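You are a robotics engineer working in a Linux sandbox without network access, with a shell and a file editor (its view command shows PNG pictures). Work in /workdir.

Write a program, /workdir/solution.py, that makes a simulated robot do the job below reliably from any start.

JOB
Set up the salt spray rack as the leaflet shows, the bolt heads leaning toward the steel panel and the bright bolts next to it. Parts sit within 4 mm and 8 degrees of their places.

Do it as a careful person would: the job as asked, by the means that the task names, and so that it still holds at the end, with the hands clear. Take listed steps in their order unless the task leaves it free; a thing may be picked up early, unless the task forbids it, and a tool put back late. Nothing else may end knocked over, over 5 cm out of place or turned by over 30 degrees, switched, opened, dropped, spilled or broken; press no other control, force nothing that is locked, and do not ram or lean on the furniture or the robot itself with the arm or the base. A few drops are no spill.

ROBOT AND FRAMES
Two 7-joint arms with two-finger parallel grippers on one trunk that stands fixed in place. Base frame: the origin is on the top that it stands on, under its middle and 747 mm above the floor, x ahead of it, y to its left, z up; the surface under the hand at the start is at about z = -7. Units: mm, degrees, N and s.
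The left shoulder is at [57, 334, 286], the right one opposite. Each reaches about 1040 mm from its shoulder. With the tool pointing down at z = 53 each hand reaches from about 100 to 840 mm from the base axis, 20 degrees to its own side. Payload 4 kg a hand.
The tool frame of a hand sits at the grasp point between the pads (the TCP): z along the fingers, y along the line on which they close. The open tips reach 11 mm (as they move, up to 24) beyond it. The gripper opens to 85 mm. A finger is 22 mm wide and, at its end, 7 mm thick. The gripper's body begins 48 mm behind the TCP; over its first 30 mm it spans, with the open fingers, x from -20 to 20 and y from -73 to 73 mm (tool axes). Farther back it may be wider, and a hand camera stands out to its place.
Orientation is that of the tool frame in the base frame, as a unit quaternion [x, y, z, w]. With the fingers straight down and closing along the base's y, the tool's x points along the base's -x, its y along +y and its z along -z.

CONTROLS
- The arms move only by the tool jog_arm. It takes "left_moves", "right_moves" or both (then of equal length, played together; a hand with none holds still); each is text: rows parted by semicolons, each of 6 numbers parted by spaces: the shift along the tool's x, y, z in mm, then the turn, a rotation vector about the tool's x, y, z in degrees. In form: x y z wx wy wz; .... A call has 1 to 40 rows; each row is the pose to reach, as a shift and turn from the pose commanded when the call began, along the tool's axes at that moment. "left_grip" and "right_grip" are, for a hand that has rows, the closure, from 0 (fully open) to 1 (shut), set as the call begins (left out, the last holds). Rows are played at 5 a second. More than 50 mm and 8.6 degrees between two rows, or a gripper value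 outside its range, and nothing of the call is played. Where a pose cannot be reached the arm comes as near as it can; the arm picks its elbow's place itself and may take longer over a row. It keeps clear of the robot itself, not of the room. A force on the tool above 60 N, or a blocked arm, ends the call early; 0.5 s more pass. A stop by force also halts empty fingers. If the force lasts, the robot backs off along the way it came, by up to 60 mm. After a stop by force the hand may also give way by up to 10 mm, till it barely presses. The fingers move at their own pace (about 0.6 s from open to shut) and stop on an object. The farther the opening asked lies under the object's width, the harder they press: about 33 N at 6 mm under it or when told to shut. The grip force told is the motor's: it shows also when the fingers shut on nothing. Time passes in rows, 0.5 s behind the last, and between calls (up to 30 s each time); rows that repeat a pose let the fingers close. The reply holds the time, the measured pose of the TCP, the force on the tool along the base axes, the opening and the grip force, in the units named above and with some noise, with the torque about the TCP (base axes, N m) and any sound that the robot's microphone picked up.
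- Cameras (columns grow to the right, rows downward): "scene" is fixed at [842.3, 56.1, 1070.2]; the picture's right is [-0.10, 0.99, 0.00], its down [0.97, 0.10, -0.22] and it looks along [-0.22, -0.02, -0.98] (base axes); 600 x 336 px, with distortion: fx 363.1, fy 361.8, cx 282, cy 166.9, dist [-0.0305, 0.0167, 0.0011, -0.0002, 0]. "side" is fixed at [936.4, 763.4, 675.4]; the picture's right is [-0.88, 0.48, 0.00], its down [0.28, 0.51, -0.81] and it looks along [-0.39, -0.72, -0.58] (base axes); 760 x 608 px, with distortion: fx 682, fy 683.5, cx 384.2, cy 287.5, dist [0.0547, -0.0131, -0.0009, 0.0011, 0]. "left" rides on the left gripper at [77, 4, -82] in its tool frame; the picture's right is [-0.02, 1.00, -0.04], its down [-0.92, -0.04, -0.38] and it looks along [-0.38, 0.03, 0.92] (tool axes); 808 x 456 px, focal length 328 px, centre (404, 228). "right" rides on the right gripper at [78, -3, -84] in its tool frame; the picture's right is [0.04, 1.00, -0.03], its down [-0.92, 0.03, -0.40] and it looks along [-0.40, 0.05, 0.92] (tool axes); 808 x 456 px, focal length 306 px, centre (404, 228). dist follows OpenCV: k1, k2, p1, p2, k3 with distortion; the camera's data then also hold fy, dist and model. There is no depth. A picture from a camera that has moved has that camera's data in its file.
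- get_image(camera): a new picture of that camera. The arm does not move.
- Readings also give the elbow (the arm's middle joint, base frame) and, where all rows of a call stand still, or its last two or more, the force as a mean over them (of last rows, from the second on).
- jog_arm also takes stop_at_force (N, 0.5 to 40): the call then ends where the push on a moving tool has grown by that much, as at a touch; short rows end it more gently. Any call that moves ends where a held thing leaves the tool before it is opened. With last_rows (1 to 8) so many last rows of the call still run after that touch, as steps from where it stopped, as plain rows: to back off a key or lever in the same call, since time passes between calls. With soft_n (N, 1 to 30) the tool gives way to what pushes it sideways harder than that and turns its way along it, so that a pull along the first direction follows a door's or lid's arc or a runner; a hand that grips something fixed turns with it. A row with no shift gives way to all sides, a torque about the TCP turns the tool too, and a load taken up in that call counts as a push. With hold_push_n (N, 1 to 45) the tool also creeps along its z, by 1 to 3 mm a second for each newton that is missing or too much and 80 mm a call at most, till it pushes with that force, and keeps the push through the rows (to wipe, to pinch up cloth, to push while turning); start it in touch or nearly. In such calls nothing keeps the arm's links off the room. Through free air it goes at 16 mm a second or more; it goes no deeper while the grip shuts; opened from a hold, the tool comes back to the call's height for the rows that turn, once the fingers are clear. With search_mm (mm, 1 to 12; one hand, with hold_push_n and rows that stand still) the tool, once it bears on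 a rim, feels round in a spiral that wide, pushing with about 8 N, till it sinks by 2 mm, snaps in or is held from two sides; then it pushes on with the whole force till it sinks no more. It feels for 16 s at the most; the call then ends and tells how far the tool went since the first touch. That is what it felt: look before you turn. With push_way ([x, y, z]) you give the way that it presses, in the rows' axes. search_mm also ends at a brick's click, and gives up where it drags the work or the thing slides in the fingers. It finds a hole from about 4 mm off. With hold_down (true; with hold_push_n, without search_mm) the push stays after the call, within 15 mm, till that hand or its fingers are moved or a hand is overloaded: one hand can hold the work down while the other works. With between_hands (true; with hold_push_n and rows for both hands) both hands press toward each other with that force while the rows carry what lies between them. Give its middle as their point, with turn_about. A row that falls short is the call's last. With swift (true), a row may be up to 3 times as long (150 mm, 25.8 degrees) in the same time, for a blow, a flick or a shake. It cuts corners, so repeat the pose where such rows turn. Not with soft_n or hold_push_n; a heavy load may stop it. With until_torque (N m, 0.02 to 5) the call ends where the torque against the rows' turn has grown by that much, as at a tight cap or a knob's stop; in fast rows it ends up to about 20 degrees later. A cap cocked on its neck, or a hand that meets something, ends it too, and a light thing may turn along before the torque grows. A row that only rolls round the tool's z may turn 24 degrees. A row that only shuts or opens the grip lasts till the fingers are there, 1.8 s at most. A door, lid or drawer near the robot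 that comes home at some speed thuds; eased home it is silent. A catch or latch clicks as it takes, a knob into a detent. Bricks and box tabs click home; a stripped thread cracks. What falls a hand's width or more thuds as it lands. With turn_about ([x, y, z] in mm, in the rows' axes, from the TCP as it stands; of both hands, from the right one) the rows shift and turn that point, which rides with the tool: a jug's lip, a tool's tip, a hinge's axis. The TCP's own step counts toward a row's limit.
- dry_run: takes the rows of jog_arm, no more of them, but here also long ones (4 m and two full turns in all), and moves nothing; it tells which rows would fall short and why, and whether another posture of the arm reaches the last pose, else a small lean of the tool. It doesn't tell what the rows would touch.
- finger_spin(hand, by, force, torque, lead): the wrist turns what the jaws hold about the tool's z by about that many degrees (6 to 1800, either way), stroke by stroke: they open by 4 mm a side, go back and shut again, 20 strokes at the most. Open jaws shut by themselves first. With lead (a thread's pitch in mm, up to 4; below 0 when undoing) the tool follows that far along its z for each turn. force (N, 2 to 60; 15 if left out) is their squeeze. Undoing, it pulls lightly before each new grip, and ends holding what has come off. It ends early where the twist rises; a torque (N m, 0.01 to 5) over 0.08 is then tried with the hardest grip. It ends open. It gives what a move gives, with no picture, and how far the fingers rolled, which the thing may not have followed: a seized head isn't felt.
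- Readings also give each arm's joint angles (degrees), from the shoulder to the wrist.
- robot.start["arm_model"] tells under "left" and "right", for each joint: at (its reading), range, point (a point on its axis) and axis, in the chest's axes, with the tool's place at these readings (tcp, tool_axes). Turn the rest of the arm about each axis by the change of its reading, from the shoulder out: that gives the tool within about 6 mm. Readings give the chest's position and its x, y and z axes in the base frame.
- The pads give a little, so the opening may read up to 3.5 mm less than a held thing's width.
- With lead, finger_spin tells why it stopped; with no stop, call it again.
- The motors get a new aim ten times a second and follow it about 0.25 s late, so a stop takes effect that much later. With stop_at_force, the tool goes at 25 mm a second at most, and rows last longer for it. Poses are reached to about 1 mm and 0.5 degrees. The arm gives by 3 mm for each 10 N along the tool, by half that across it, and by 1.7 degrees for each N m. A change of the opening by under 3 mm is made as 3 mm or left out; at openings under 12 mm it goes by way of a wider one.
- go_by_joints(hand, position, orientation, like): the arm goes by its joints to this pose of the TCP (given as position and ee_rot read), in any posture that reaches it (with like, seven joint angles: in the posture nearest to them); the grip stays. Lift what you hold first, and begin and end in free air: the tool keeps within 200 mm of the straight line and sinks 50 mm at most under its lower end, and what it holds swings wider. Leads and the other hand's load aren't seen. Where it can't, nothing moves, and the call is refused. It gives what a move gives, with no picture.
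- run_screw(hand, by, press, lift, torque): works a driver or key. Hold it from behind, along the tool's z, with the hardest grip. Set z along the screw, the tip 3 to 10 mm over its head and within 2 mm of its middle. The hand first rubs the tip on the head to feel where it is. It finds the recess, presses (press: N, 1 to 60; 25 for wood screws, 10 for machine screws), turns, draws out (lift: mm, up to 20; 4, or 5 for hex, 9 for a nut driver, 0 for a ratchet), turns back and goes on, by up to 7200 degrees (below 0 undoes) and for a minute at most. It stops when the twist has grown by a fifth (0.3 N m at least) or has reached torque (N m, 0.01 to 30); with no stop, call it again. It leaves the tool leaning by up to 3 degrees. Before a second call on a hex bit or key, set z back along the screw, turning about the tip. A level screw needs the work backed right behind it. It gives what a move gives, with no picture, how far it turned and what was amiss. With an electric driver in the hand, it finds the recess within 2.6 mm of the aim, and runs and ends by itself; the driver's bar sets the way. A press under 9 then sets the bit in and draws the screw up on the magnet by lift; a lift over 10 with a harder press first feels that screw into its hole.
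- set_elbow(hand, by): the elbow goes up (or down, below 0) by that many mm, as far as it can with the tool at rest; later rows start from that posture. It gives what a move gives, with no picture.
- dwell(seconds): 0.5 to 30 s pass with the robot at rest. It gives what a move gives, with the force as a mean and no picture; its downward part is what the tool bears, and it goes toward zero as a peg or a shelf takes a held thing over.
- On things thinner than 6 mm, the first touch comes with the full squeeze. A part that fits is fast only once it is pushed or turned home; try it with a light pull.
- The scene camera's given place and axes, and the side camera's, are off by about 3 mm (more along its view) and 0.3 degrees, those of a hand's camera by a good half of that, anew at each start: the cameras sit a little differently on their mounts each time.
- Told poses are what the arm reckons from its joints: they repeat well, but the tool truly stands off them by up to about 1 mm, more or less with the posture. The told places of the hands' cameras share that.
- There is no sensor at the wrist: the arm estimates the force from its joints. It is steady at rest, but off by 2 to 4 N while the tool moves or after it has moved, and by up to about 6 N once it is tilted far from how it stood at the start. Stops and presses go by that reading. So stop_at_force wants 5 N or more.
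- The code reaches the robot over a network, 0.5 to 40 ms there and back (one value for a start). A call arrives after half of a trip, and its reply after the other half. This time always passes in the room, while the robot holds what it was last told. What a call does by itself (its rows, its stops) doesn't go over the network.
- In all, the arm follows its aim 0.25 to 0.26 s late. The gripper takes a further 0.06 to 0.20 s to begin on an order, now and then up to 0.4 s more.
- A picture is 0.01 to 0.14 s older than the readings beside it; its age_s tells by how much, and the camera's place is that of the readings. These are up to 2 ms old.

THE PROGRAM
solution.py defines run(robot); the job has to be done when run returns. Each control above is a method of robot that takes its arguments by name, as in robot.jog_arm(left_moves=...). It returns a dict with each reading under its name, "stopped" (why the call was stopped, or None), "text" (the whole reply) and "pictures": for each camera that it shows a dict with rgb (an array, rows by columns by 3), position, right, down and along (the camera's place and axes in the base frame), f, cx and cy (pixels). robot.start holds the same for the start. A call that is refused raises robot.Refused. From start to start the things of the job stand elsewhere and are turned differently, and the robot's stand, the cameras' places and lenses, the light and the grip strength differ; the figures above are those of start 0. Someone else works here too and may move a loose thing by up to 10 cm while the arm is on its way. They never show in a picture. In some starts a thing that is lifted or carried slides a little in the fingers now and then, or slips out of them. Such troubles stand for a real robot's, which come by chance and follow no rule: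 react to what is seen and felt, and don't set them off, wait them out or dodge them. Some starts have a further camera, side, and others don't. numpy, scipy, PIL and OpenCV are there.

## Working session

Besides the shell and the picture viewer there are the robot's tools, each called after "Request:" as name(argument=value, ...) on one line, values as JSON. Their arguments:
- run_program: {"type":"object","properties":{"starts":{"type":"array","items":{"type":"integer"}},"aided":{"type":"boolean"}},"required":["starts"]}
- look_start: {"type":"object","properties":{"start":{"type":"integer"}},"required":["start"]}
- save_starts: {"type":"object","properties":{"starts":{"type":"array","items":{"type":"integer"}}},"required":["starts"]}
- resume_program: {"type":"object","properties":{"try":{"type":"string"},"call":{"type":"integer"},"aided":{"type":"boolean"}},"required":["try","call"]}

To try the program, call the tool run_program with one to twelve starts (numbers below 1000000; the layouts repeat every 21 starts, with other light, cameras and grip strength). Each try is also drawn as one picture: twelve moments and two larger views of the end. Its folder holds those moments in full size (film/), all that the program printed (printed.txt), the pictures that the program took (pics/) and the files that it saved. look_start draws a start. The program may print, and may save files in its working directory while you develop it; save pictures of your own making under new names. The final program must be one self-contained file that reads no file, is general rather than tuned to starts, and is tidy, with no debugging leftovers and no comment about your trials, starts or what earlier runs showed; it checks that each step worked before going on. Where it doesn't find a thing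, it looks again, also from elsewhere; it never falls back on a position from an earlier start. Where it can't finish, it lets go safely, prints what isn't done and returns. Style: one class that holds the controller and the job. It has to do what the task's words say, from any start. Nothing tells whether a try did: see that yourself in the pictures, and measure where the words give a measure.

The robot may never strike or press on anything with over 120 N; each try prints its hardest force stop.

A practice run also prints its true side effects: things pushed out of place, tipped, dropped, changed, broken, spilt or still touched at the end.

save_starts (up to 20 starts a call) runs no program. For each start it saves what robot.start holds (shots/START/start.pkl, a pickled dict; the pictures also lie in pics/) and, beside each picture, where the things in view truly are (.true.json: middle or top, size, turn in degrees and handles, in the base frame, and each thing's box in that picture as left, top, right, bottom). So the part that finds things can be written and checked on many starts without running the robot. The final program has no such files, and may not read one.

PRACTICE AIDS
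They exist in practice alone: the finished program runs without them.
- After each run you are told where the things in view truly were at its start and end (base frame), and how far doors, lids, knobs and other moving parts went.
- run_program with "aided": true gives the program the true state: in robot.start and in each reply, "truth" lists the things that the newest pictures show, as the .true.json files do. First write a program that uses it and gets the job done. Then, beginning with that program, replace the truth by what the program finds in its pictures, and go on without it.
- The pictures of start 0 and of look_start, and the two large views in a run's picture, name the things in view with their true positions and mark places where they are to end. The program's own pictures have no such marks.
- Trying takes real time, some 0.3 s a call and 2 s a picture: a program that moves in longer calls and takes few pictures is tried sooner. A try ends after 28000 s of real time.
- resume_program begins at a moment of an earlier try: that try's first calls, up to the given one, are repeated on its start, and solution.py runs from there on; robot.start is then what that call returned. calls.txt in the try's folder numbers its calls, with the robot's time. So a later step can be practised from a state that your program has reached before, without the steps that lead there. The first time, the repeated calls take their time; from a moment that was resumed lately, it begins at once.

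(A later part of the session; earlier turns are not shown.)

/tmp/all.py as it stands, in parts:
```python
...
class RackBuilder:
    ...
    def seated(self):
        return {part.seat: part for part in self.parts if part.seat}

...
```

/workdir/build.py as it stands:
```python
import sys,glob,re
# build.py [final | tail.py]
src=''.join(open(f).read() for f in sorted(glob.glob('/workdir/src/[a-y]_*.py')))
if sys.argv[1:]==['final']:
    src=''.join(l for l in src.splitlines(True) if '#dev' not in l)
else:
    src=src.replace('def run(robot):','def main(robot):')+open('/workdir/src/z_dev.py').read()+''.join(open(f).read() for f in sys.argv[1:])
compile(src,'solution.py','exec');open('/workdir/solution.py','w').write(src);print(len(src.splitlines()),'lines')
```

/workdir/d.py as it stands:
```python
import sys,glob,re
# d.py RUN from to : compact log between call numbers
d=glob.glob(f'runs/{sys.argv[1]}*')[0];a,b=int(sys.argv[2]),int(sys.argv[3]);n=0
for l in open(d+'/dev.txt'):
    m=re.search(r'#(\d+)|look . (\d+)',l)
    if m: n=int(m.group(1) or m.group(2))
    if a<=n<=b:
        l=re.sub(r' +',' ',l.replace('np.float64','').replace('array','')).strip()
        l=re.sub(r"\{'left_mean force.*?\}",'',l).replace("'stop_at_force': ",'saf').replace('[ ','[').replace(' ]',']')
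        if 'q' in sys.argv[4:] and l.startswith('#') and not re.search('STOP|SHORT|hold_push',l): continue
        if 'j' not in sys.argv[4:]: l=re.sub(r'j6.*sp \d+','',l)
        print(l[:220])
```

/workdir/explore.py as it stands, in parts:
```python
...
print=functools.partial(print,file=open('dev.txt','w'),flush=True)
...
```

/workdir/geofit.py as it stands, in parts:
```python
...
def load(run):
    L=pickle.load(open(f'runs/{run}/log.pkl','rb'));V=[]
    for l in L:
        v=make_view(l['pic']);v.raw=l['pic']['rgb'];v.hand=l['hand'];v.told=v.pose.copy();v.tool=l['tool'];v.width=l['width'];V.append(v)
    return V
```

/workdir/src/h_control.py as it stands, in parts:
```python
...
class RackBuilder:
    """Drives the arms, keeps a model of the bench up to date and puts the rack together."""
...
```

Request:
run_program(starts=[95,8], aided=true)

```text
start 95: the program ran to its end; ended at 69 s after 26 calls; force stops 0; side effects: none; picture: runs/024_start95/film.png
truly, at the start (base frame, mm): notched side plate middle [461.0, -147.0, 48.0], turned 85.0 degrees; sloping specimen bar middle [673.0, -53.0, 11.0], turned -139.0 degrees; bright specimen bolt middle [671.0, 402.0, 29.0], turned 98.0 degrees; bright specimen bolt middle [701.0, 416.0, 29.0], turned -147.0 degrees; bright specimen bolt middle [596.0, -218.0, 31.0], turned 107.0 degrees; fog measuring tube middle [555.0, -182.0, 51.0], turned 148.0 degrees; fog funnel middle [384.0, -307.0, 54.0], turned 145.0 degrees; notched side plate middle [496.0, 256.0, 48.0], turned 85.0 degrees; sloping specimen bar middle [647.0, 148.0, 20.0], turned 85.0 degrees; black specimen bolt middle [642.0, 302.0, 31.0], turned 82.0 degrees; black specimen bolt middle [593.0, -258.0, 31.0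], turned 170.0 degrees; black specimen bolt middle [561.0, -299.0, 29.0], turned 152.0 degrees; fog measuring tube middle [568.0, 434.0, 51.0], turned 149.0 degrees; fog funnel middle [474.0, 396.0, 54.0], turned 156.0 degrees; steel reference panel middle [590.0, 238.0, 45.0], turned 85.0 degrees; spray rack base middle [501.0, 52.0, 23.0], turned 85.0 degrees
truly, at the end (base frame, mm): notched side plate middle [461.0, -147.0, 48.0], turned 85.0 degrees; sloping specimen bar middle [673.0, -53.0, 11.0], turned -139.0 degrees; bright specimen bolt middle [671.0, 402.0, 29.0], turned 98.0 degrees; bright specimen bolt middle [701.0, 416.0, 29.0], turned -147.0 degrees; bright specimen bolt middle [596.0, -218.0, 31.0], turned 107.0 degrees; fog measuring tube middle [555.0, -182.0, 51.0], turned 148.0 degrees; fog funnel middle [384.0, -307.0, 54.0], turned 145.0 degrees; notched side plate middle [496.0, 256.0, 48.0], turned 85.0 degrees; sloping specimen bar middle [647.0, 148.0, 20.0], turned 85.0 degrees; black specimen bolt middle [642.0, 302.0, 31.0], turned 82.0 degrees; black specimen bolt middle [593.0, -258.0, 31.0], turned 170.0 degrees; black specimen bolt middle [561.0, -299.0, 29.0], turned 152.0 degrees; fog measuring tube middle [568.0, 434.0, 51.0], turned 149.0 degrees; fog funnel middle [474.0, 396.0, 54.0], turned 156.0 degrees; steel reference panel middle [590.0, 238.0, 45.0], turned 85.0 degrees; orange cloth middle [368.0, 636.0, 14.0], its own corners [[267.0, 564.0, 17.0], [321.0, 650.0, 0.0], [462.0, 659.0, -3.0], [335.0, 597.0, 38.0]], 23% lying open
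{'leaflet': 0, 'plate': 0, 'panel': 0, 'funnel': 0, 'bar': 0, 'tube': 0, 'black bolt': 0, 'bright bolt': 0} [[-54.7, 10.5, -28.7, 92.1, 5.0, 78.6, 105.4], [-19.2, 8.7, 13.9, 92.9, -2.0, 78.7, 113.5]]

start 8: the program ran to its end; ended at 60 s after 26 calls; force stops 0; side effects: none; picture: runs/024_start8/film.png
truly, at the start (base frame, mm): notched side plate middle [438.0, -180.0, 54.0], turned 84.0 degrees; sloping specimen bar middle [617.0, -98.0, 24.0], turned 84.0 degrees; bright specimen bolt middle [678.0, 296.0, 34.0], turned 129.0 degrees; bright specimen bolt middle [577.0, -299.0, 37.0], turned -77.0 degrees; bright specimen bolt middle [629.0, -212.0, 34.0], turned -152.0 degrees; fog measuring tube middle [529.0, -204.0, 57.0], turned 36.0 degrees; fog funnel middle [453.0, -346.0, 60.0], turned 97.0 degrees; notched side plate middle [482.0, 247.0, 54.0], turned 84.0 degrees; sloping specimen bar middle [641.0, 131.0, 24.0], turned 84.0 degrees; black specimen bolt middle [534.0, -330.0, 34.0], turned -80.0 degrees; black specimen bolt middle [713.0, 326.0, 34.0], turned -18.0 degrees; black specimen bolt middle [680.0, 379.0, 34.0], turned 142.0 degrees; fog measuring tube middle [644.0, 491.0, 49.0], turned -60.0 degrees; fog funnel middle [462.0, 421.0, 60.0], turned -114.0 degrees; steel reference panel middle [581.0, 227.0, 52.0], turned 84.0 degrees; spray rack base middle [484.0, 31.0, 28.0], turned 84.0 degrees
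truly, at the end (base frame, mm): notched side plate middle [438.0, -180.0, 54.0], turned 84.0 degrees; sloping specimen bar middle [617.0, -98.0, 24.0], turned 84.0 degrees; bright specimen bolt middle [678.0, 296.0, 34.0], turned 129.0 degrees; bright specimen bolt middle [577.0, -299.0, 37.0], turned -77.0 degrees; bright specimen bolt middle [629.0, -212.0, 34.0], turned -152.0 degrees; fog measuring tube middle [529.0, -204.0, 57.0], turned 36.0 degrees; fog funnel middle [453.0, -346.0, 60.0], turned 97.0 degrees; notched side plate middle [482.0, 247.0, 54.0], turned 84.0 degrees; sloping specimen bar middle [641.0, 131.0, 24.0], turned 84.0 degrees; black specimen bolt middle [534.0, -330.0, 34.0], turned -80.0 degrees; black specimen bolt middle [713.0, 326.0, 34.0], turned -18.0 degrees; black specimen bolt middle [680.0, 379.0, 34.0], turned 142.0 degrees; fog measuring tube middle [644.0, 491.0, 49.0], turned -60.0 degrees; fog funnel middle [462.0, 421.0, 60.0], turned -114.0 degrees; steel reference panel middle [581.0, 227.0, 52.0], turned 84.0 degrees; orange cloth middle [362.0, 616.0, 17.0], its own corners [[260.0, 546.0, 20.0], [316.0, 631.0, 3.0], [457.0, 638.0, 0.0], [329.0, 579.0, 41.0]], 23% lying open
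{'leaflet': 0, 'plate': 0, 'panel': 0, 'funnel': 0, 'bar': 0, 'tube': 0, 'black bolt': 0, 'bright bolt': 0} [[-47.8, 10.0, -20.3, 92.0, 3.6, 78.8, 107.1], [-36.5, 9.0, -6.7, 92.6, 0.9, 78.4, 109.5]]
```

```bash
cd /workdir && python3 d.py 024_start95 0 8 | cut -c1-170 | grep -v "^look"; python3 d.py 024_start8 0 6 | cut -c1-170| grep -v "^look"; python3 - <<'E'
import pickle, numpy as np
for s in [113, 116, 134, 137, 155, 158, 176, 179, 197, 200]:
    o=pickle.load(open(f'shots/{s}/start.pkl','rb'))
    print(s,*[(np.round(o[h+'_joint angles']).astype(int).tolist()) for h in ('left','right')])
E
python3 build.py final; awk 'length>120' solution.py; grep -n "log(\|#dev\|checkpoint\|open(" solution.py | grep -v np.log; python3 -m pyflakes solution.py 2>&1 | head; md5sum solution.py
```

```text
kit [483.22 53.9 2.59 0.02 0.02 -4.95] 0.942 0.734
#1 r n16 d [71.6 -436.4 19.5] miss [-0.3 0.7 -0.5 -0. -0.2 -0.] F [-0.7, -0.2, 1.0] w 85.2  
REPOSE left 100.344 [-0.2 -0.2 0. 0. 0. 0.] [131.8, -14.3, 123.4, 98.7, 12.4, 73.6, 168.9] 5.332
#3 l n4 d [-0.2 0. -122.] miss [0.4 0.1 0.5 0. 0.1 0.] F [-0.5, -1.3, -0.7] w 85.2  {saf20}
REPOSE left None [52.9 191.1 -0.01 -0.23 -0.05 -99.98] [-29.0, 7.9, 2.2, 77.2, -0.2, 94.8, 111.2] -0.113
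#5 l n15 d [376.9 -102.5 187.2] miss [-0. -0.3 -0.9 0.2 0.3 -0.1] F [-0.5, -0.2, 0.5] w 85.2  
#7 l n9 d [-214. 6.5 -32.1] miss [-0.1 -0.5 -0.6 -0.2 -0.1 -0.] F [-0.7, -2.2, -0.5] w 85.2  
kit [464.46 33.42 7.53 -0.12 0.02 -5.87] 0.999 0.718
REPOSE right 57.719 [0.2 0.1 -0.3 -0. 0.11 -0.] [85.3, -9.6, 67.9, 101.3, 9.1, 82.5, 161.3] 4.827
#2 r n16 d [-22.4 -231.6 22.8] miss [-0.3 0.1 0.6 0.1 -0.1 -0.] F [1.5, 0.3, 1.7] w 85.2  
#3 l n12 d [-90. 5.3 44.3] miss [0.1 -0.6 -0.1 0. 0.1 0.2] F [0.5, -0.4, -0.3] w 85.2  
#5 l n10 d [-240. 11. -19.4] miss [-0.2 0.6 -0.2 0.1 -0.3 -0.1] F [0.3, 1.0, 0.6] w 85.2  
113 [9, 24, -31, 86, 13, 73, 138] [32, 32, 65, 82, -29, 84, -148]
116 [21, 33, 47, 79, -24, 78, -154] [5, 24, -34, 89, 14, 72, 138]
134 [20, 23, -19, 77, 8, 81, 141] [115, -31, 70, 101, 29, 91, 132]
137 [-49, 22, 12, 78, -4, 80, -119] [8, 24, -32, 89, 13, 70, 138]
155 [8, 25, -32, 89, 14, 70, 138] [-58, 39, -96, 97, 39, 88, 138]
158 [31, 27, 56, 88, -22, 77, -153] [40, 20, -5, 90, 2, 71, 135]
176 [4, 24, -35, 92, 14, 69, 138] [28, 31, 64, 81, -27, 85, -145]
179 [-39, 24, 28, 80, -11, 79, -113] [26, 12, -15, 86, 3, 82, 138]
197 [20, 23, -18, 80, 7, 79, 142] [31, 32, 65, 84, -29, 83, -145]
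200 [123, -26, 82, 98, 26, 86, 135] [40, 16, -4, 80, 1, 85, 136]
1945 lines
python3.13: No module named pyflakes
3ee50b3666fc9537ea4d790faa4d7643  solution.py
```

Request:
run_program(starts=[134,200,107,115,117,118])

```text
start 134: the program ran to its end; ended at 617 s after 349 calls; force stops 0; side effects: none; picture: runs/025_start134/film.png
truly, at the start (base frame, mm): notched side plate middle [438.0, -180.0, 54.0], turned 84.0 degrees; sloping specimen bar middle [617.0, -98.0, 24.0], turned 84.0 degrees; bright specimen bolt middle [678.0, 296.0, 34.0], turned 129.0 degrees; bright specimen bolt middle [577.0, -299.0, 37.0], turned -77.0 degrees; bright specimen bolt middle [629.0, -212.0, 34.0], turned -152.0 degrees; fog measuring tube middle [529.0, -204.0, 57.0], turned 36.0 degrees; fog funnel middle [453.0, -346.0, 60.0], turned 97.0 degrees; notched side plate middle [482.0, 247.0, 54.0], turned 84.0 degrees; sloping specimen bar middle [641.0, 131.0, 24.0], turned 84.0 degrees; black specimen bolt middle [534.0, -330.0, 34.0], turned -80.0 degrees; black specimen bolt middle [713.0, 326.0, 34.0], turned -18.0 degrees; black specimen bolt middle [680.0, 379.0, 34.0], turned 142.0 degrees; fog measuring tube middle [644.0, 491.0, 49.0], turned -60.0 degrees; fog funnel middle [462.0, 421.0, 60.0], turned -114.0 degrees; steel reference panel middle [581.0, 227.0, 52.0], turned 84.0 degrees; spray rack base middle [484.0, 31.0, 28.0], turned 84.0 degrees
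truly, at the end (base frame, mm): notched side plate middle [456.0, -51.0, 55.0], turned 84.0 degrees; sloping specimen bar middle [436.0, 37.0, 90.0], turned 84.0 degrees; bright specimen bolt middle [496.0, 77.0, 79.0], turned -153.0 degrees; bright specimen bolt middle [486.0, -18.0, 79.0], turned -38.0 degrees; bright specimen bolt middle [491.0, 30.0, 79.0], turned -96.0 degrees; fog measuring tube middle [478.0, 159.0, 61.0], turned -167.0 degrees; fog funnel middle [452.0, -93.0, 148.0], turned 112.0 degrees; notched side plate middle [474.0, 118.0, 55.0], turned 84.0 degrees; sloping specimen bar middle [494.0, 29.0, 90.0], turned 84.0 degrees; black specimen bolt middle [432.0, 37.0, 79.0], turned -153.0 degrees; black specimen bolt middle [438.0, 85.0, 79.0], turned -37.0 degrees; black specimen bolt middle [427.0, -11.0, 79.0], turned -153.0 degrees; fog measuring tube middle [452.0, -93.0, 61.0], turned -90.0 degrees; fog funnel middle [478.0, 159.0, 148.0], turned -167.0 degrees; steel reference panel middle [543.0, 25.0, 70.0], turned 84.0 degrees; orange cloth middle [362.0, 616.0, 17.0], its own corners [[260.0, 546.0, 20.0], [316.0, 631.0, 3.0], [457.0, 638.0, 0.0], [329.0, 579.0, 41.0]], 23% lying open

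start 200: the program ran to its end; ended at 2125 s after 853 calls; force stops 0; side effects: none; picture: runs/025_start200/film.png
truly, at the start (base frame, mm): notched side plate middle [461.0, -147.0, 48.0], turned 85.0 degrees; sloping specimen bar middle [673.0, -52.0, 11.0], turned -139.0 degrees; bright specimen bolt middle [671.0, 402.0, 29.0], turned 98.0 degrees; bright specimen bolt middle [700.0, 416.0, 29.0], turned -147.0 degrees; bright specimen bolt middle [596.0, -218.0, 31.0], turned 107.0 degrees; fog measuring tube middle [555.0, -181.0, 51.0], turned 148.0 degrees; fog funnel middle [384.0, -307.0, 54.0], turned 145.0 degrees; notched side plate middle [496.0, 256.0, 48.0], turned 85.0 degrees; sloping specimen bar middle [647.0, 148.0, 20.0], turned 85.0 degrees; black specimen bolt middle [641.0, 302.0, 31.0], turned 82.0 degrees; black specimen bolt middle [593.0, -258.0, 31.0], turned 170.0 degrees; black specimen bolt middle [561.0, -299.0, 29.0], turned 152.0 degrees; fog measuring tube middle [568.0, 434.0, 51.0], turned 149.0 degrees; fog funnel middle [473.0, 396.0, 54.0], turned 156.0 degrees; steel reference panel middle [590.0, 238.0, 45.0], turned 85.0 degrees; salt spray rack leaflet middle [226.0, 101.0, 129.0], turned 80.0 degrees
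truly, at the end (base frame, mm): notched side plate middle [439.0, -3.0, 49.0], turned 83.0 degrees; sloping specimen bar middle [635.0, -68.0, 20.0], turned 85.0 degrees; bright specimen bolt middle [672.0, 402.0, 29.0], turned 98.0 degrees; bright specimen bolt middle [701.0, 416.0, 29.0], turned -147.0 degrees; bright specimen bolt middle [597.0, -218.0, 31.0], turned 107.0 degrees; fog measuring tube middle [556.0, -182.0, 51.0], turned 148.0 degrees; fog funnel middle [385.0, -307.0, 54.0], turned 145.0 degrees; notched side plate middle [458.0, 156.0, 49.0], turned 83.0 degrees; sloping specimen bar middle [421.0, 79.0, 82.0], turned 83.0 degrees; black specimen bolt middle [643.0, 302.0, 31.0], turned 82.0 degrees; black specimen bolt middle [594.0, -258.0, 31.0], turned 170.0 degrees; black specimen bolt middle [562.0, -299.0, 29.0], turned 152.0 degrees; fog measuring tube middle [569.0, 434.0, 51.0], turned 149.0 degrees; fog funnel middle [474.0, 396.0, 54.0], turned 156.0 degrees; steel reference panel middle [591.0, 238.0, 45.0], turned 85.0 degrees; orange cloth middle [368.0, 636.0, 14.0], its own corners [[267.0, 564.0, 17.0], [321.0, 650.0, 0.0], [462.0, 659.0, -3.0], [334.0, 597.0, 38.0]], 23% lying open
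Not in the rack: bar, black bolt, black bolt, black bolt, bright bolt, bright bolt, bright bolt, panel, tube, tube, funnel, funnel

start 107: the program ran to its end; ended at 641 s after 364 calls; force stops 0; side effects: none; picture: runs/025_start107/film.png
truly, at the start (base frame, mm): notched side plate middle [574.0, -191.0, 51.0], turned 142.0 degrees; sloping specimen bar middle [600.0, -8.0, 23.0], turned 142.0 degrees; bright specimen bolt middle [245.0, 304.0, 32.0], turned 93.0 degrees; bright specimen bolt middle [739.0, -142.0, 34.0], turned -29.0 degrees; bright specimen bolt middle [700.0, -140.0, 32.0], turned -127.0 degrees; fog measuring tube middle [642.0, -135.0, 54.0], turned -26.0 degrees; fog funnel middle [615.0, -395.0, 27.0], turned -7.0 degrees; notched side plate middle [259.0, 59.0, 51.0], turned 142.0 degrees; sloping specimen bar middle [429.0, 117.0, 23.0], turned -42.0 degrees; black specimen bolt middle [300.0, 206.0, 34.0], turned 142.0 degrees; black specimen bolt middle [770.0, -137.0, 32.0], turned -93.0 degrees; black specimen bolt middle [178.0, 305.0, 24.0], turned -141.0 degrees; fog measuring tube middle [183.0, 228.0, 54.0], turned 94.0 degrees; fog funnel middle [112.0, 126.0, 57.0], turned 50.0 degrees; steel reference panel middle [325.0, 128.0, 48.0], turned 142.0 degrees; salt spray rack leaflet middle [263.0, -268.0, 132.0], turned 137.0 degrees
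truly, at the end (base frame, mm): notched side plate middle [482.0, -112.0, 52.0], turned 141.0 degrees; sloping specimen bar middle [438.0, -41.0, 85.0], turned 141.0 degrees; bright specimen bolt middle [471.0, -72.0, 74.0], turned 17.0 degrees; bright specimen bolt middle [436.0, -44.0, 74.0], turned 16.0 degrees; bright specimen bolt middle [400.0, -16.0, 74.0], turned -38.0 degrees; fog measuring tube middle [513.0, -136.0, 58.0], turned -27.0 degrees; fog funnel middle [513.0, -136.0, 139.0], turned -60.0 degrees; notched side plate middle [357.0, -13.0, 52.0], turned 142.0 degrees; sloping specimen bar middle [403.0, -84.0, 85.0], turned 141.0 degrees; black specimen bolt middle [366.0, -59.0, 74.0], turned -161.0 degrees; black specimen bolt middle [401.0, -87.0, 74.0], turned -40.0 degrees; black specimen bolt middle [436.0, -115.0, 74.0], turned 18.0 degrees; fog measuring tube middle [327.0, 12.0, 58.0], turned 60.0 degrees; fog funnel middle [326.0, 11.0, 139.0], turned -32.0 degrees; steel reference panel middle [465.0, -5.0, 65.0], turned 142.0 degrees; salt spray rack leaflet middle [263.0, -268.0, 132.0], turned 137.0 degrees

start 115: the program ran to its end; ended at 761 s after 408 calls; force stops 0; side effects: none; picture: runs/025_start115/film.png
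truly, at the start (base frame, mm): notched side plate middle [434.0, -133.0, 51.0], turned 93.0 degrees; sloping specimen bar middle [655.0, -9.0, 9.0], turned 93.0 degrees; bright specimen bolt middle [519.0, 317.0, 31.0], turned -53.0 degrees; bright specimen bolt middle [507.0, 416.0, 31.0], turned 168.0 degrees; bright specimen bolt middle [600.0, -171.0, 31.0], turned 101.0 degrees; fog measuring tube middle [540.0, -143.0, 54.0], turned -117.0 degrees; fog funnel middle [420.0, -286.0, 57.0], turned -28.0 degrees; notched side plate middle [415.0, 276.0, 51.0], turned 93.0 degrees; sloping specimen bar middle [581.0, 188.0, 22.0], turned 93.0 degrees; black specimen bolt middle [582.0, -226.0, 34.0], turned -31.0 degrees; black specimen bolt middle [606.0, 409.0, 31.0], turned 110.0 degrees; black specimen bolt middle [566.0, -317.0, 31.0], turned 130.0 degrees; fog measuring tube middle [273.0, 379.0, 13.0], turned -88.0 degrees; fog funnel middle [421.0, 455.0, 57.0], turned -14.0 degrees; steel reference panel middle [511.0, 271.0, 48.0], turned 93.0 degrees; spray rack base middle [447.0, 72.0, 26.0], turned 93.0 degrees
truly, at the end (base frame, mm): notched side plate middle [433.0, -10.0, 52.0], turned 93.0 degrees; sloping specimen bar middle [457.0, 73.0, 85.0], turned 93.0 degrees; bright specimen bolt middle [452.0, 118.0, 74.0], turned -87.0 degrees; bright specimen bolt middle [456.0, 27.0, 74.0], turned -146.0 degrees; bright specimen bolt middle [454.0, 72.0, 74.0], turned 151.0 degrees; fog measuring tube middle [423.0, 192.0, 57.0], turned 47.0 degrees; fog funnel middle [435.0, -50.0, 140.0], turned -10.0 degrees; notched side plate middle [425.0, 152.0, 52.0], turned 93.0 degrees; sloping specimen bar middle [401.0, 70.0, 85.0], turned 93.0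 degrees; black specimen bolt middle [398.0, 70.0, 74.0], turned 34.0 degrees; black specimen bolt middle [395.0, 116.0, 74.0], turned -145.0 degrees; black specimen bolt middle [400.0, 24.0, 74.0], turned -145.0 degrees; fog measuring tube middle [435.0, -50.0, 57.0], turned -175.0 degrees; fog funnel middle [423.0, 192.0, 140.0], turned -64.0 degrees; steel reference panel middle [503.0, 75.0, 65.0], turned 93.0 degrees; orange cloth middle [238.0, 632.0, 16.0], its own corners [[147.0, 548.0, 19.0], [189.0, 640.0, 2.0], [328.0, 668.0, -1.0], [210.0, 590.0, 40.0]], 23% lying open

start 117: the program ran to its end; ended at 568 s after 317 calls; force stops 0; side effects: none; picture: runs/025_start117/film.png
truly, at the start (base frame, mm): notched side plate middle [544.0, -260.0, 43.0], turned 130.0 degrees; sloping specimen bar middle [649.0, -26.0, 0.0], turned 130.0 degrees; bright specimen bolt middle [700.0, -260.0, 23.0], turned 128.0 degrees; bright specimen bolt middle [328.0, 206.0, 26.0], turned -14.0 degrees; bright specimen bolt middle [714.0, -185.0, 23.0], turned -121.0 degrees; fog measuring tube middle [616.0, -177.0, 45.0], turned 137.0 degrees; fog funnel middle [656.0, -326.0, 48.0], turned -24.0 degrees; notched side plate middle [286.0, 42.0, 43.0], turned 130.0 degrees; sloping specimen bar middle [465.0, 74.0, 15.0], turned 130.0 degrees; black specimen bolt middle [354.0, 176.0, 26.0], turned 1.0 degrees; black specimen bolt middle [756.0, -324.0, 23.0], turned 125.0 degrees; black specimen bolt middle [253.0, 246.0, 23.0], turned 84.0 degrees; fog measuring tube middle [160.0, 288.0, 38.0], turned 159.0 degrees; fog funnel middle [160.0, 144.0, 48.0], turned -104.0 degrees; steel reference panel middle [363.0, 96.0, 40.0], turned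 130.0 degrees; salt spray rack leaflet middle [254.0, -270.0, 124.0], turned 130.0 degrees
truly, at the end (base frame, mm): notched side plate middle [469.0, -166.0, 44.0], turned 130.0 degrees; sloping specimen bar middle [439.0, -88.0, 76.0], turned 130.0 degrees; bright specimen bolt middle [465.0, -124.0, 65.0], turned -174.0 degrees; bright specimen bolt middle [408.0, -56.0, 65.0], turned 74.0 degrees; bright specimen bolt middle [436.0, -90.0, 65.0], turned -107.0 degrees; fog measuring tube middle [342.0, -17.0, 49.0], turned 128.0 degrees; fog funnel middle [494.0, -196.0, 129.0], turned -10.0 degrees; notched side plate middle [367.0, -46.0, 44.0], turned 130.0 degrees; sloping specimen bar middle [397.0, -124.0, 76.0], turned 131.0 degrees; black specimen bolt middle [366.0, -93.0, 65.0], turned 73.0 degrees; black specimen bolt middle [424.0, -160.0, 65.0], turned -171.0 degrees; black specimen bolt middle [395.0, -126.0, 65.0], turned 130.0 degrees; fog measuring tube middle [494.0, -195.0, 49.0], turned 151.0 degrees; fog funnel middle [341.0, -17.0, 129.0], turned 156.0 degrees; steel reference panel middle [473.0, -59.0, 57.0], turned 131.0 degrees; salt spray rack leaflet middle [254.0, -270.0, 124.0], turned 130.0 degrees

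start 118: the program ran to its end; ended at 711 s after 366 calls; force stops 0; side effects: none; picture: runs/025_start118/film.png
truly, at the start (base frame, mm): notched side plate middle [605.0, -217.0, 44.0], turned 135.0 degrees; sloping specimen bar middle [656.0, -15.0, 12.0], turned -58.0 degrees; bright specimen bolt middle [783.0, -236.0, 24.0], turned -19.0 degrees; bright specimen bolt middle [329.0, 223.0, 24.0], turned 158.0 degrees; bright specimen bolt middle [373.0, 277.0, 24.0], turned -87.0 degrees; fog measuring tube middle [700.0, -204.0, 47.0], turned 145.0 degrees; fog funnel middle [654.0, -387.0, 42.0], turned 112.0 degrees; notched side plate middle [316.0, 74.0, 44.0], turned 135.0 degrees; sloping specimen bar middle [489.0, 113.0, 16.0], turned 134.0 degrees; black specimen bolt middle [778.0, -187.0, 27.0], turned -7.0 degrees; black specimen bolt middle [790.0, -135.0, 24.0], turned 75.0 degrees; black specimen bolt middle [397.0, 283.0, 24.0], turned 134.0 degrees; fog measuring tube middle [256.0, 370.0, 6.0], turned 46.0 degrees; fog funnel middle [132.0, 90.0, 20.0], turned -5.0 degrees; steel reference panel middle [391.0, 135.0, 41.0], turned 135.0 degrees; salt spray rack leaflet middle [292.0, -244.0, 124.0], turned 128.0 degrees
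truly, at the end (base frame, mm): notched side plate middle [521.0, -126.0, 45.0], turned 135.0 degrees; sloping specimen bar middle [484.0, -48.0, 79.0], turned 135.0 degrees; bright specimen bolt middle [514.0, -82.0, 68.0], turned 12.0 degrees; bright specimen bolt middle [449.0, -17.0, 68.0], turned -167.0 degrees; bright specimen bolt middle [481.0, -50.0, 68.0], turned 13.0 degrees; fog measuring tube middle [378.0, 18.0, 51.0], turned 146.0 degrees; fog funnel middle [549.0, -155.0, 134.0], turned 128.0 degrees; notched side plate middle [407.0, -10.0, 45.0], turned 135.0 degrees; sloping specimen bar middle [444.0, -88.0, 79.0], turned 135.0 degrees; black specimen bolt middle [474.0, -122.0, 68.0], turned 10.0 degrees; black specimen bolt middle [441.0, -90.0, 68.0], turned 79.0 degrees; black specimen bolt middle [409.0, -57.0, 68.0], turned -170.0 degrees; fog measuring tube middle [549.0, -155.0, 51.0], turned -120.0 degrees; fog funnel middle [378.0, 18.0, 134.0], turned -15.0 degrees; steel reference panel middle [517.0, -15.0, 59.0], turned 135.0 degrees; salt spray rack leaflet middle [292.0, -244.0, 124.0], turned 128.0 degrees
```

View /workdir/runs/025_start200/film.png

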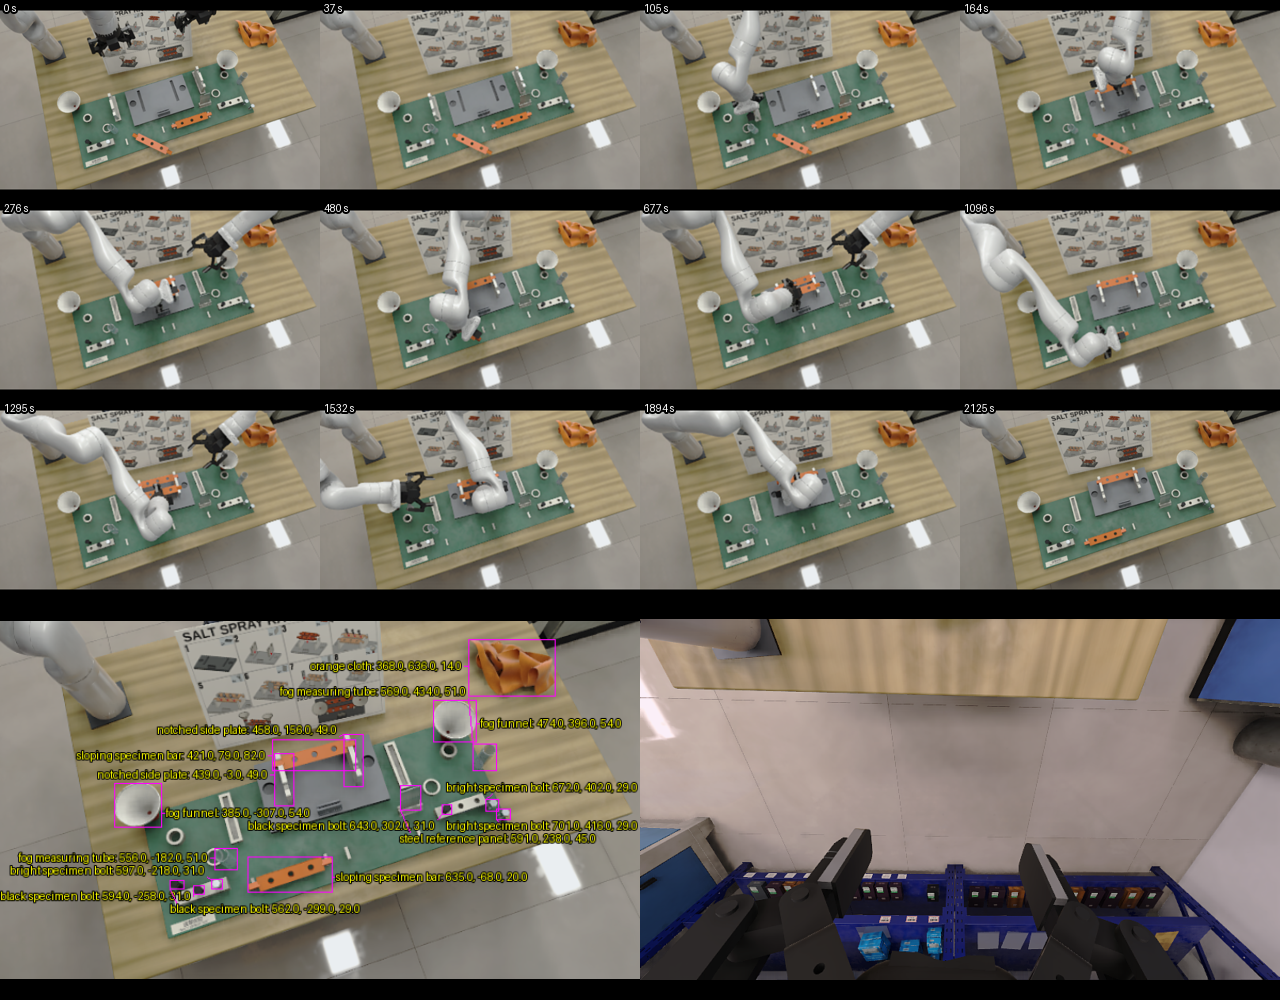

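```bash
cd /workdir; sed -n 1,130p runs/025_start200/calls.txt | cut -c1-110; ls runs/025_start200/pics | head -8; ls runs/025_start200/pics | wc -l
```

```text
1 5.6 s jog_arm
2 7.1 s set_elbow
3 11.2 s jog_arm
4 18.4 s go_by_joints
5 22.0 s jog_arm
6 22.0 s get_image
7 24.8 s jog_arm
8 24.8 s get_image
9 28.3 s jog_arm
10 28.3 s get_image
11 30.9 s jog_arm
12 30.9 s get_image
13 33.8 s jog_arm
14 33.8 s get_image
15 36.8 s jog_arm
16 40.6 s jog_arm
17 40.6 s get_image
18 43.2 s jog_arm
19 43.2 s get_image
20 47.1 s jog_arm
21 47.2 s get_image
22 50.0 s jog_arm
23 50.0 s get_image
24 54.0 s jog_arm
25 54.0 s get_image
26 72.7 s jog_arm
27 76.5 s jog_arm
28 76.5 s get_image
29 77.9 s jog_arm
30 77.9 s get_image
31 78.7 s jog_arm
32 80.4 s jog_arm
33 82.0 s jog_arm
34 84.3 s jog_arm
35 86.2 s jog_arm
36 86.3 s get_image
37 87.8 s jog_arm
38 87.8 s get_image
39 88.8 s jog_arm
40 91.5 s jog_arm
41 91.5 s get_image
42 93.0 s jog_arm
43 94.7 s jog_arm
44 94.7 s get_image
45 99.4 s jog_arm
46 99.5 s get_image
47 100.9 s jog_arm
48 100.9 s get_image
49 101.7 s jog_arm
50 103.6 s jog_arm
51 104.9 s jog_arm
52 107.2 s jog_arm
53 109.2 s jog_arm
54 109.2 s get_image
55 110.8 s jog_arm
56 110.8 s get_image
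57 111.9 s jog_arm
58 114.6 s jog_arm
59 114.6 s get_image
60 116.1 s jog_arm
61 117.8 s jog_arm
62 117.8 s get_image
63 136.6 s jog_arm
64 136.6 s get_image
65 138.0 s jog_arm
66 138.0 s get_image
67 138.8 s jog_arm
68 140.5 s jog_arm
69 142.0 s jog_arm
70 144.3 s jog_arm
71 147.6 s jog_arm
72 147.6 s get_image
73 149.3 s jog_arm
74 149.3 s get_image
75 150.3 s jog_arm
76 153.3 s jog_arm
77 153.3 s get_image
78 154.7 s jog_arm
79 156.4 s jog_arm
80 156.4 s get_image
81 163.7 s set_elbow
82 167.9 s jog_arm
83 173.4 s jog_arm
84 174.3 s jog_arm
85 174.3 s get_image
86 175.7 s jog_arm
87 175.7 s get_image
88 176.5 s jog_arm
89 178.2 s jog_arm
90 179.5 s jog_arm
91 181.8 s jog_arm
92 185.6 s jog_arm
93 185.6 s get_image
94 187.9 s jog_arm
95 187.9 s get_image
96 189.7 s jog_arm
97 192.2 s jog_arm
98 193.9 s jog_arm
99 194.8 s jog_arm
100 199.0 s jog_arm
101 199.1 s get_image
102 199.1 s get_image
103 200.7 s jog_arm
104 200.7 s get_image
105 200.8 s get_image
106 201.8 s jog_arm
107 204.3 s jog_arm
108 221.5 s jog_arm
109 223.2 s jog_arm
110 224.3 s jog_arm
111 224.3 s get_image
112 224.4 s get_image
113 227.4 s jog_arm
114 227.4 s get_image
115 227.4 s get_image
116 229.9 s jog_arm
117 232.4 s jog_arm
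118 249.5 s jog_arm
119 251.2 s jog_arm
120 252.4 s jog_arm
121 252.4 s get_image
122 252.6 s get_image
123 255.6 s jog_arm
124 255.6 s get_image
125 255.7 s get_image
126 256.7 s jog_arm
127 259.4 s jog_arm
128 276.5 s jog_arm
129 278.2 s jog_arm
130 298.4 s jog_arm
000_left.json
000_left.png
000_right.json
000_right.png
000_scene.json
000_scene.png
000_side.json
000_side.png
630
```

```bash
cd /workdir; cat mont.py | head -20; python3 - <<'E'
import glob,os,cv2,numpy as np
d='runs/025_start200'
calls=[l.split() for l in open(d+'/calls.txt')]
g=[int(c[0]) for c in calls if c[3]=='get_image']
files=sorted(glob.glob(d+'/pics/*.png'),key=lambda f:int(os.path.basename(f).split('_')[0]))[4:]
m=dict(zip(g,files)); print(len(g),len(files),[(k,os.path.basename(m[k])) for k in g if 55<k<130])
ims=[]
for k in (62,80,93,95,101,102,104,105):
    im=cv2.imread(m[k]); cv2.putText(im,str(k),(8,30),0,1,(0,255,255),2); ims.append(im)
cv2.imwrite('v/a.png',np.vstack([np.hstack(ims[i:i+2]) for i in range(0,8,2)]))
E
```

```text
import sys,cv2,numpy as np
def mont(ims,cols,out):
    h=max(i.shape[0] for i in ims);w=max(i.shape[1] for i in ims)
    rows=(len(ims)+cols-1)//cols
    M=np.zeros((rows*h,cols*w,3),np.uint8)
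    for k,i in enumerate(ims):
        M[k//cols*h:k//cols*h+i.shape[0],k%cols*w:k%cols*w+i.shape[1]]=i
    cv2.imwrite(out,M)
311 311 [(56, '071_left.png'), (59, '074_left.png'), (62, '078_left.png'), (64, '081_left.png'), (66, '083_left.png'), (72, '090_left.png'), (74, '092_left.png'), (77, '096_left.png'), (80, '099_left.png'), (85, '106_right.png'), (87, '108_right.png'), (93, '115_right.png'), (95, '117_right.png'), (101, '124_right.png'), (102, '125_left.png'), (104, '127_right.png'), (105, '128_left.png'), (111, '135_right.png'), (112, '136_left.png'), (114, '138_right.png'), (115, '139_left.png'), (121, '146_right.png'), (122, '147_left.png'), (124, '149_right.png'), (125, '150_left.png')]
```

View /workdir/v/a.png

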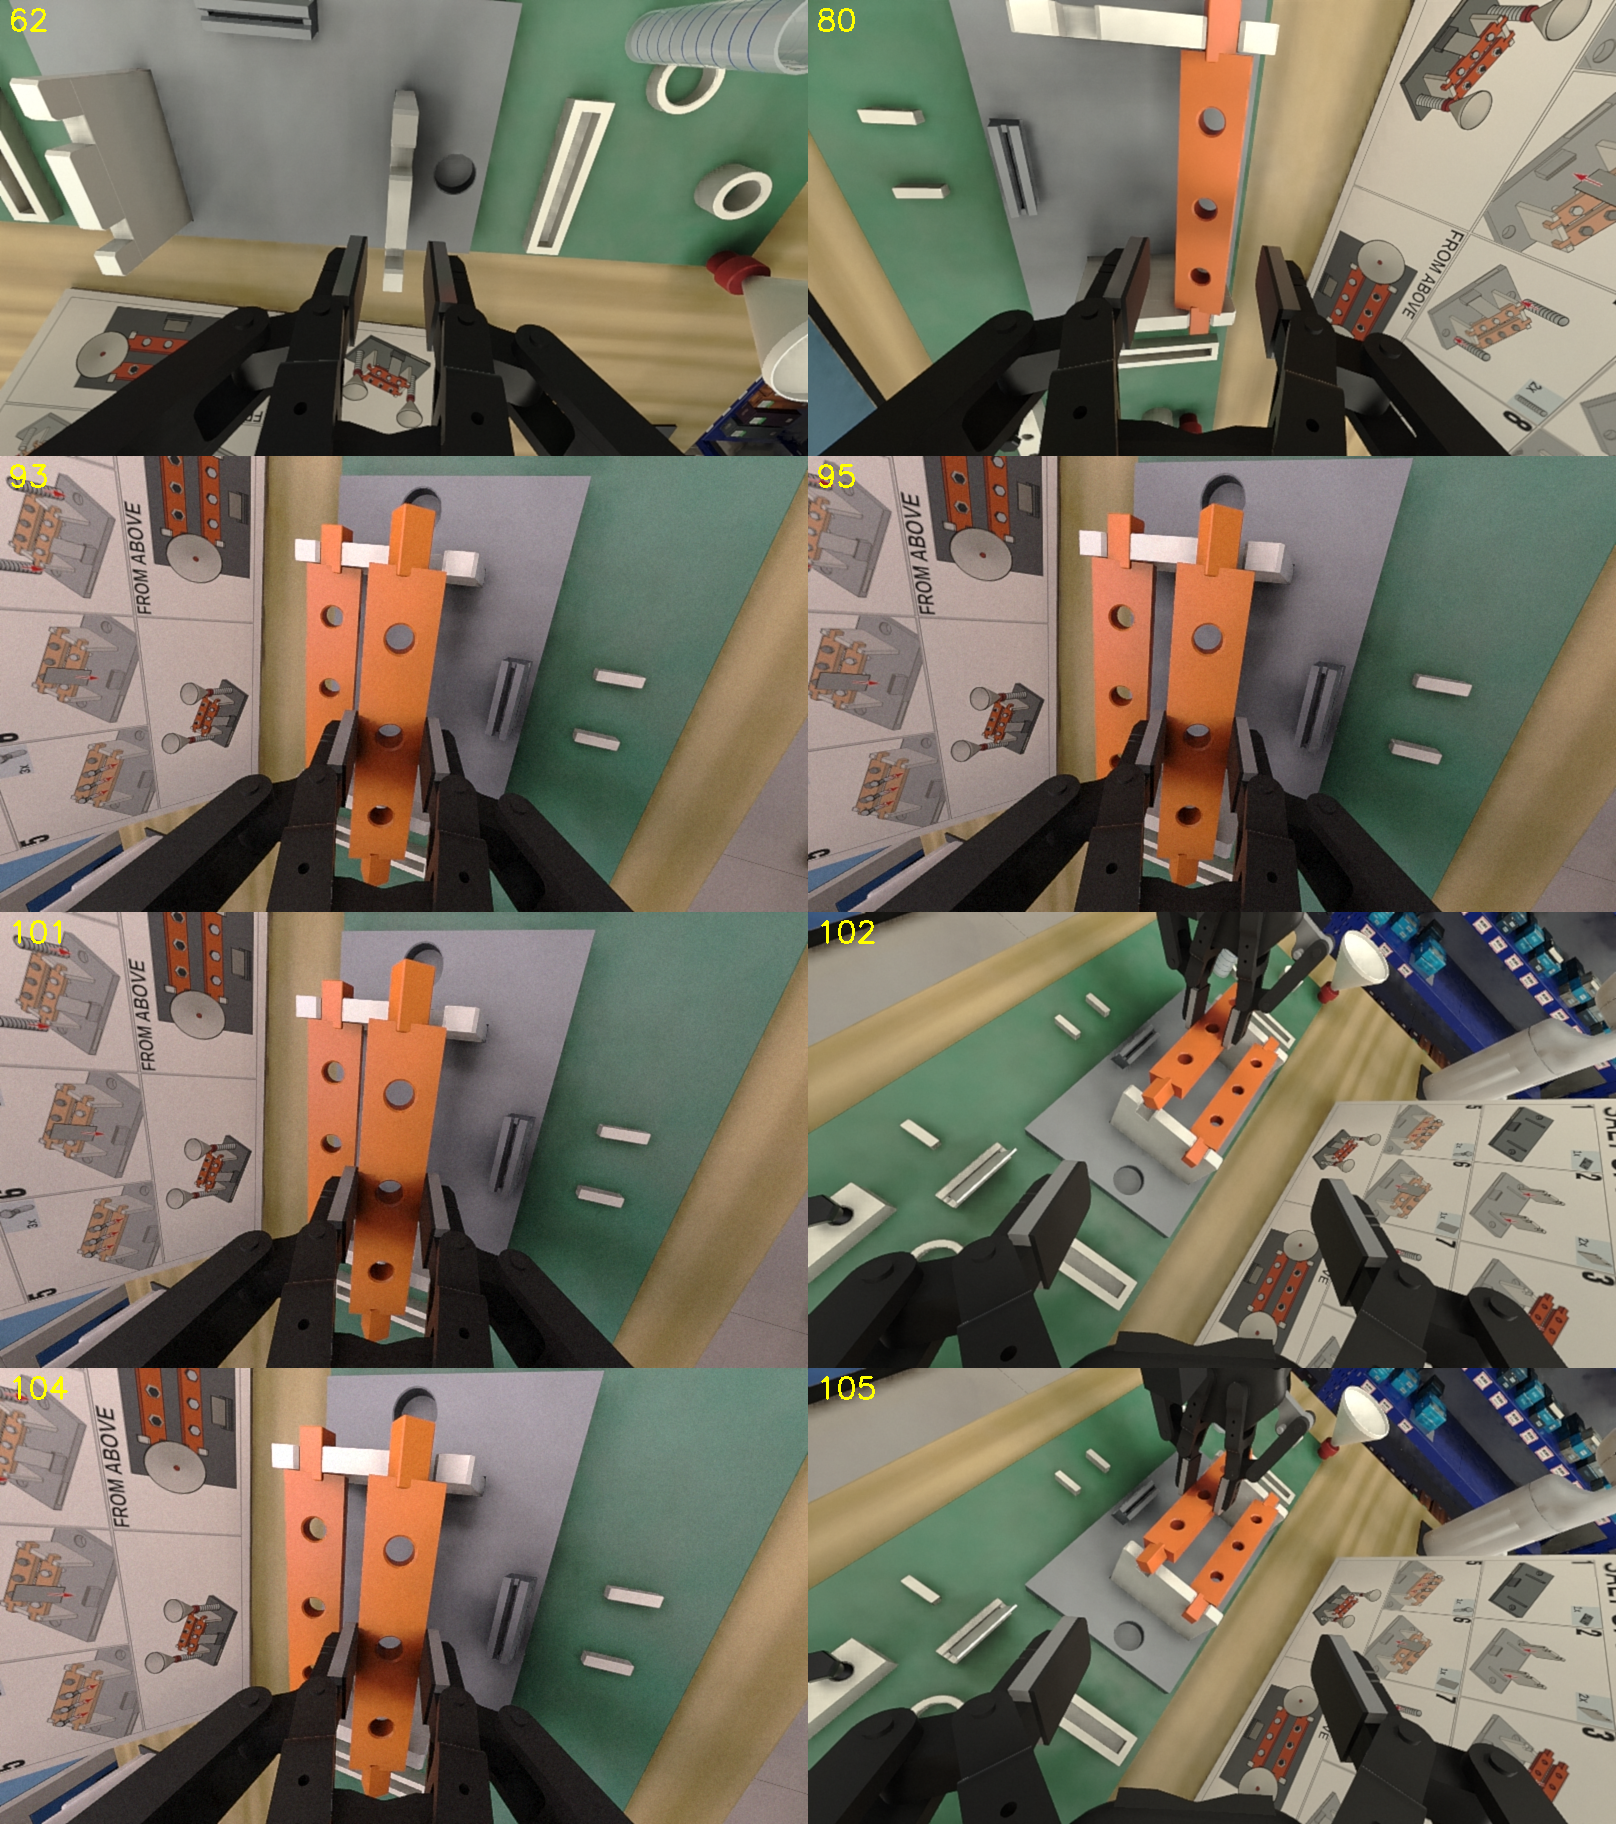

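```bash
cd /workdir && cat > x_stop.py <<'E'

_jog = RackBuilder.jog
def _limited(self, *a, **k):
    if self.robot.count > 150 or len(self.seated()) > 3: raise RuntimeError('enough')
    return _jog(self, *a, **k)
RackBuilder.jog = _limited
E
python3 build.py x_stop.py
```

```text
2023 lines
```

Request:
run_program(starts=[200], aided=true)

```text
start 200: the program ran to its end; ended at 330 s after 151 calls; force stops 0; side effects: spray bar0 is still touched; picture: runs/026_start200/film.png
truly, at the start (base frame, mm): notched side plate middle [461.0, -147.0, 48.0], turned 85.0 degrees; sloping specimen bar middle [673.0, -52.0, 11.0], turned -139.0 degrees; bright specimen bolt middle [671.0, 402.0, 29.0], turned 98.0 degrees; bright specimen bolt middle [700.0, 416.0, 29.0], turned -147.0 degrees; bright specimen bolt middle [596.0, -218.0, 31.0], turned 107.0 degrees; fog measuring tube middle [555.0, -181.0, 51.0], turned 148.0 degrees; fog funnel middle [384.0, -307.0, 54.0], turned 145.0 degrees; notched side plate middle [496.0, 256.0, 48.0], turned 85.0 degrees; sloping specimen bar middle [647.0, 148.0, 20.0], turned 85.0 degrees; black specimen bolt middle [641.0, 302.0, 31.0], turned 82.0 degrees; black specimen bolt middle [593.0, -258.0, 31.0], turned 170.0 degrees; black specimen bolt middle [561.0, -299.0, 29.0], turned 152.0 degrees; fog measuring tube middle [568.0, 434.0, 51.0], turned 149.0 degrees; fog funnel middle [473.0, 396.0, 54.0], turned 156.0 degrees; steel reference panel middle [590.0, 238.0, 45.0], turned 85.0 degrees; salt spray rack leaflet middle [226.0, 101.0, 129.0], turned 80.0 degrees
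truly, at the end (base frame, mm): notched side plate middle [472.0, -23.0, 49.0], turned 84.0 degrees; sloping specimen bar middle [510.0, 52.0, 124.0], turned -94.0 degrees; bright specimen bolt middle [671.0, 402.0, 29.0], turned 98.0 degrees; bright specimen bolt middle [700.0, 416.0, 29.0], turned -147.0 degrees; bright specimen bolt middle [596.0, -218.0, 31.0], turned 107.0 degrees; fog measuring tube middle [555.0, -181.0, 51.0], turned 148.0 degrees; fog funnel middle [384.0, -307.0, 54.0], turned 145.0 degrees; notched side plate middle [489.0, 136.0, 49.0], turned 84.0 degrees; sloping specimen bar middle [453.0, 59.0, 82.0], turned 84.0 degrees; black specimen bolt middle [642.0, 302.0, 31.0], turned 82.0 degrees; black specimen bolt middle [593.0, -258.0, 31.0], turned 170.0 degrees; black specimen bolt middle [561.0, -299.0, 29.0], turned 152.0 degrees; fog measuring tube middle [568.0, 434.0, 51.0], turned 149.0 degrees; fog funnel middle [473.0, 396.0, 54.0], turned 156.0 degrees; steel reference panel middle [590.0, 238.0, 45.0], turned 85.0 degrees; spray rack base middle [498.0, 55.0, 23.0], turned 84.0 degrees
^^^
  File "solution.py", line 1100, in play
    return all(self.jog(hand, path[first:first + 20], **options) for first in range(0, len(path), 20))
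  File "solution.py", line 1100, in <genexpr>
    return all(self.jog(hand, path[first:first + 20], **options) for first in range(0, len(path), 20))
               ~~~~~~~~^^^^^^^^^^^^^^^^^^^^^^^^^^^^^^^^^^^^^^^^^
  File "solution.py", line 2021, in _limited
    if self.robot.count > 150 or len(self.seated()) > 3: raise RuntimeError('enough')
                                                         ^^^^^^^^^^^^^^^^^^^^^^^^^^^^
RuntimeError: enough
```

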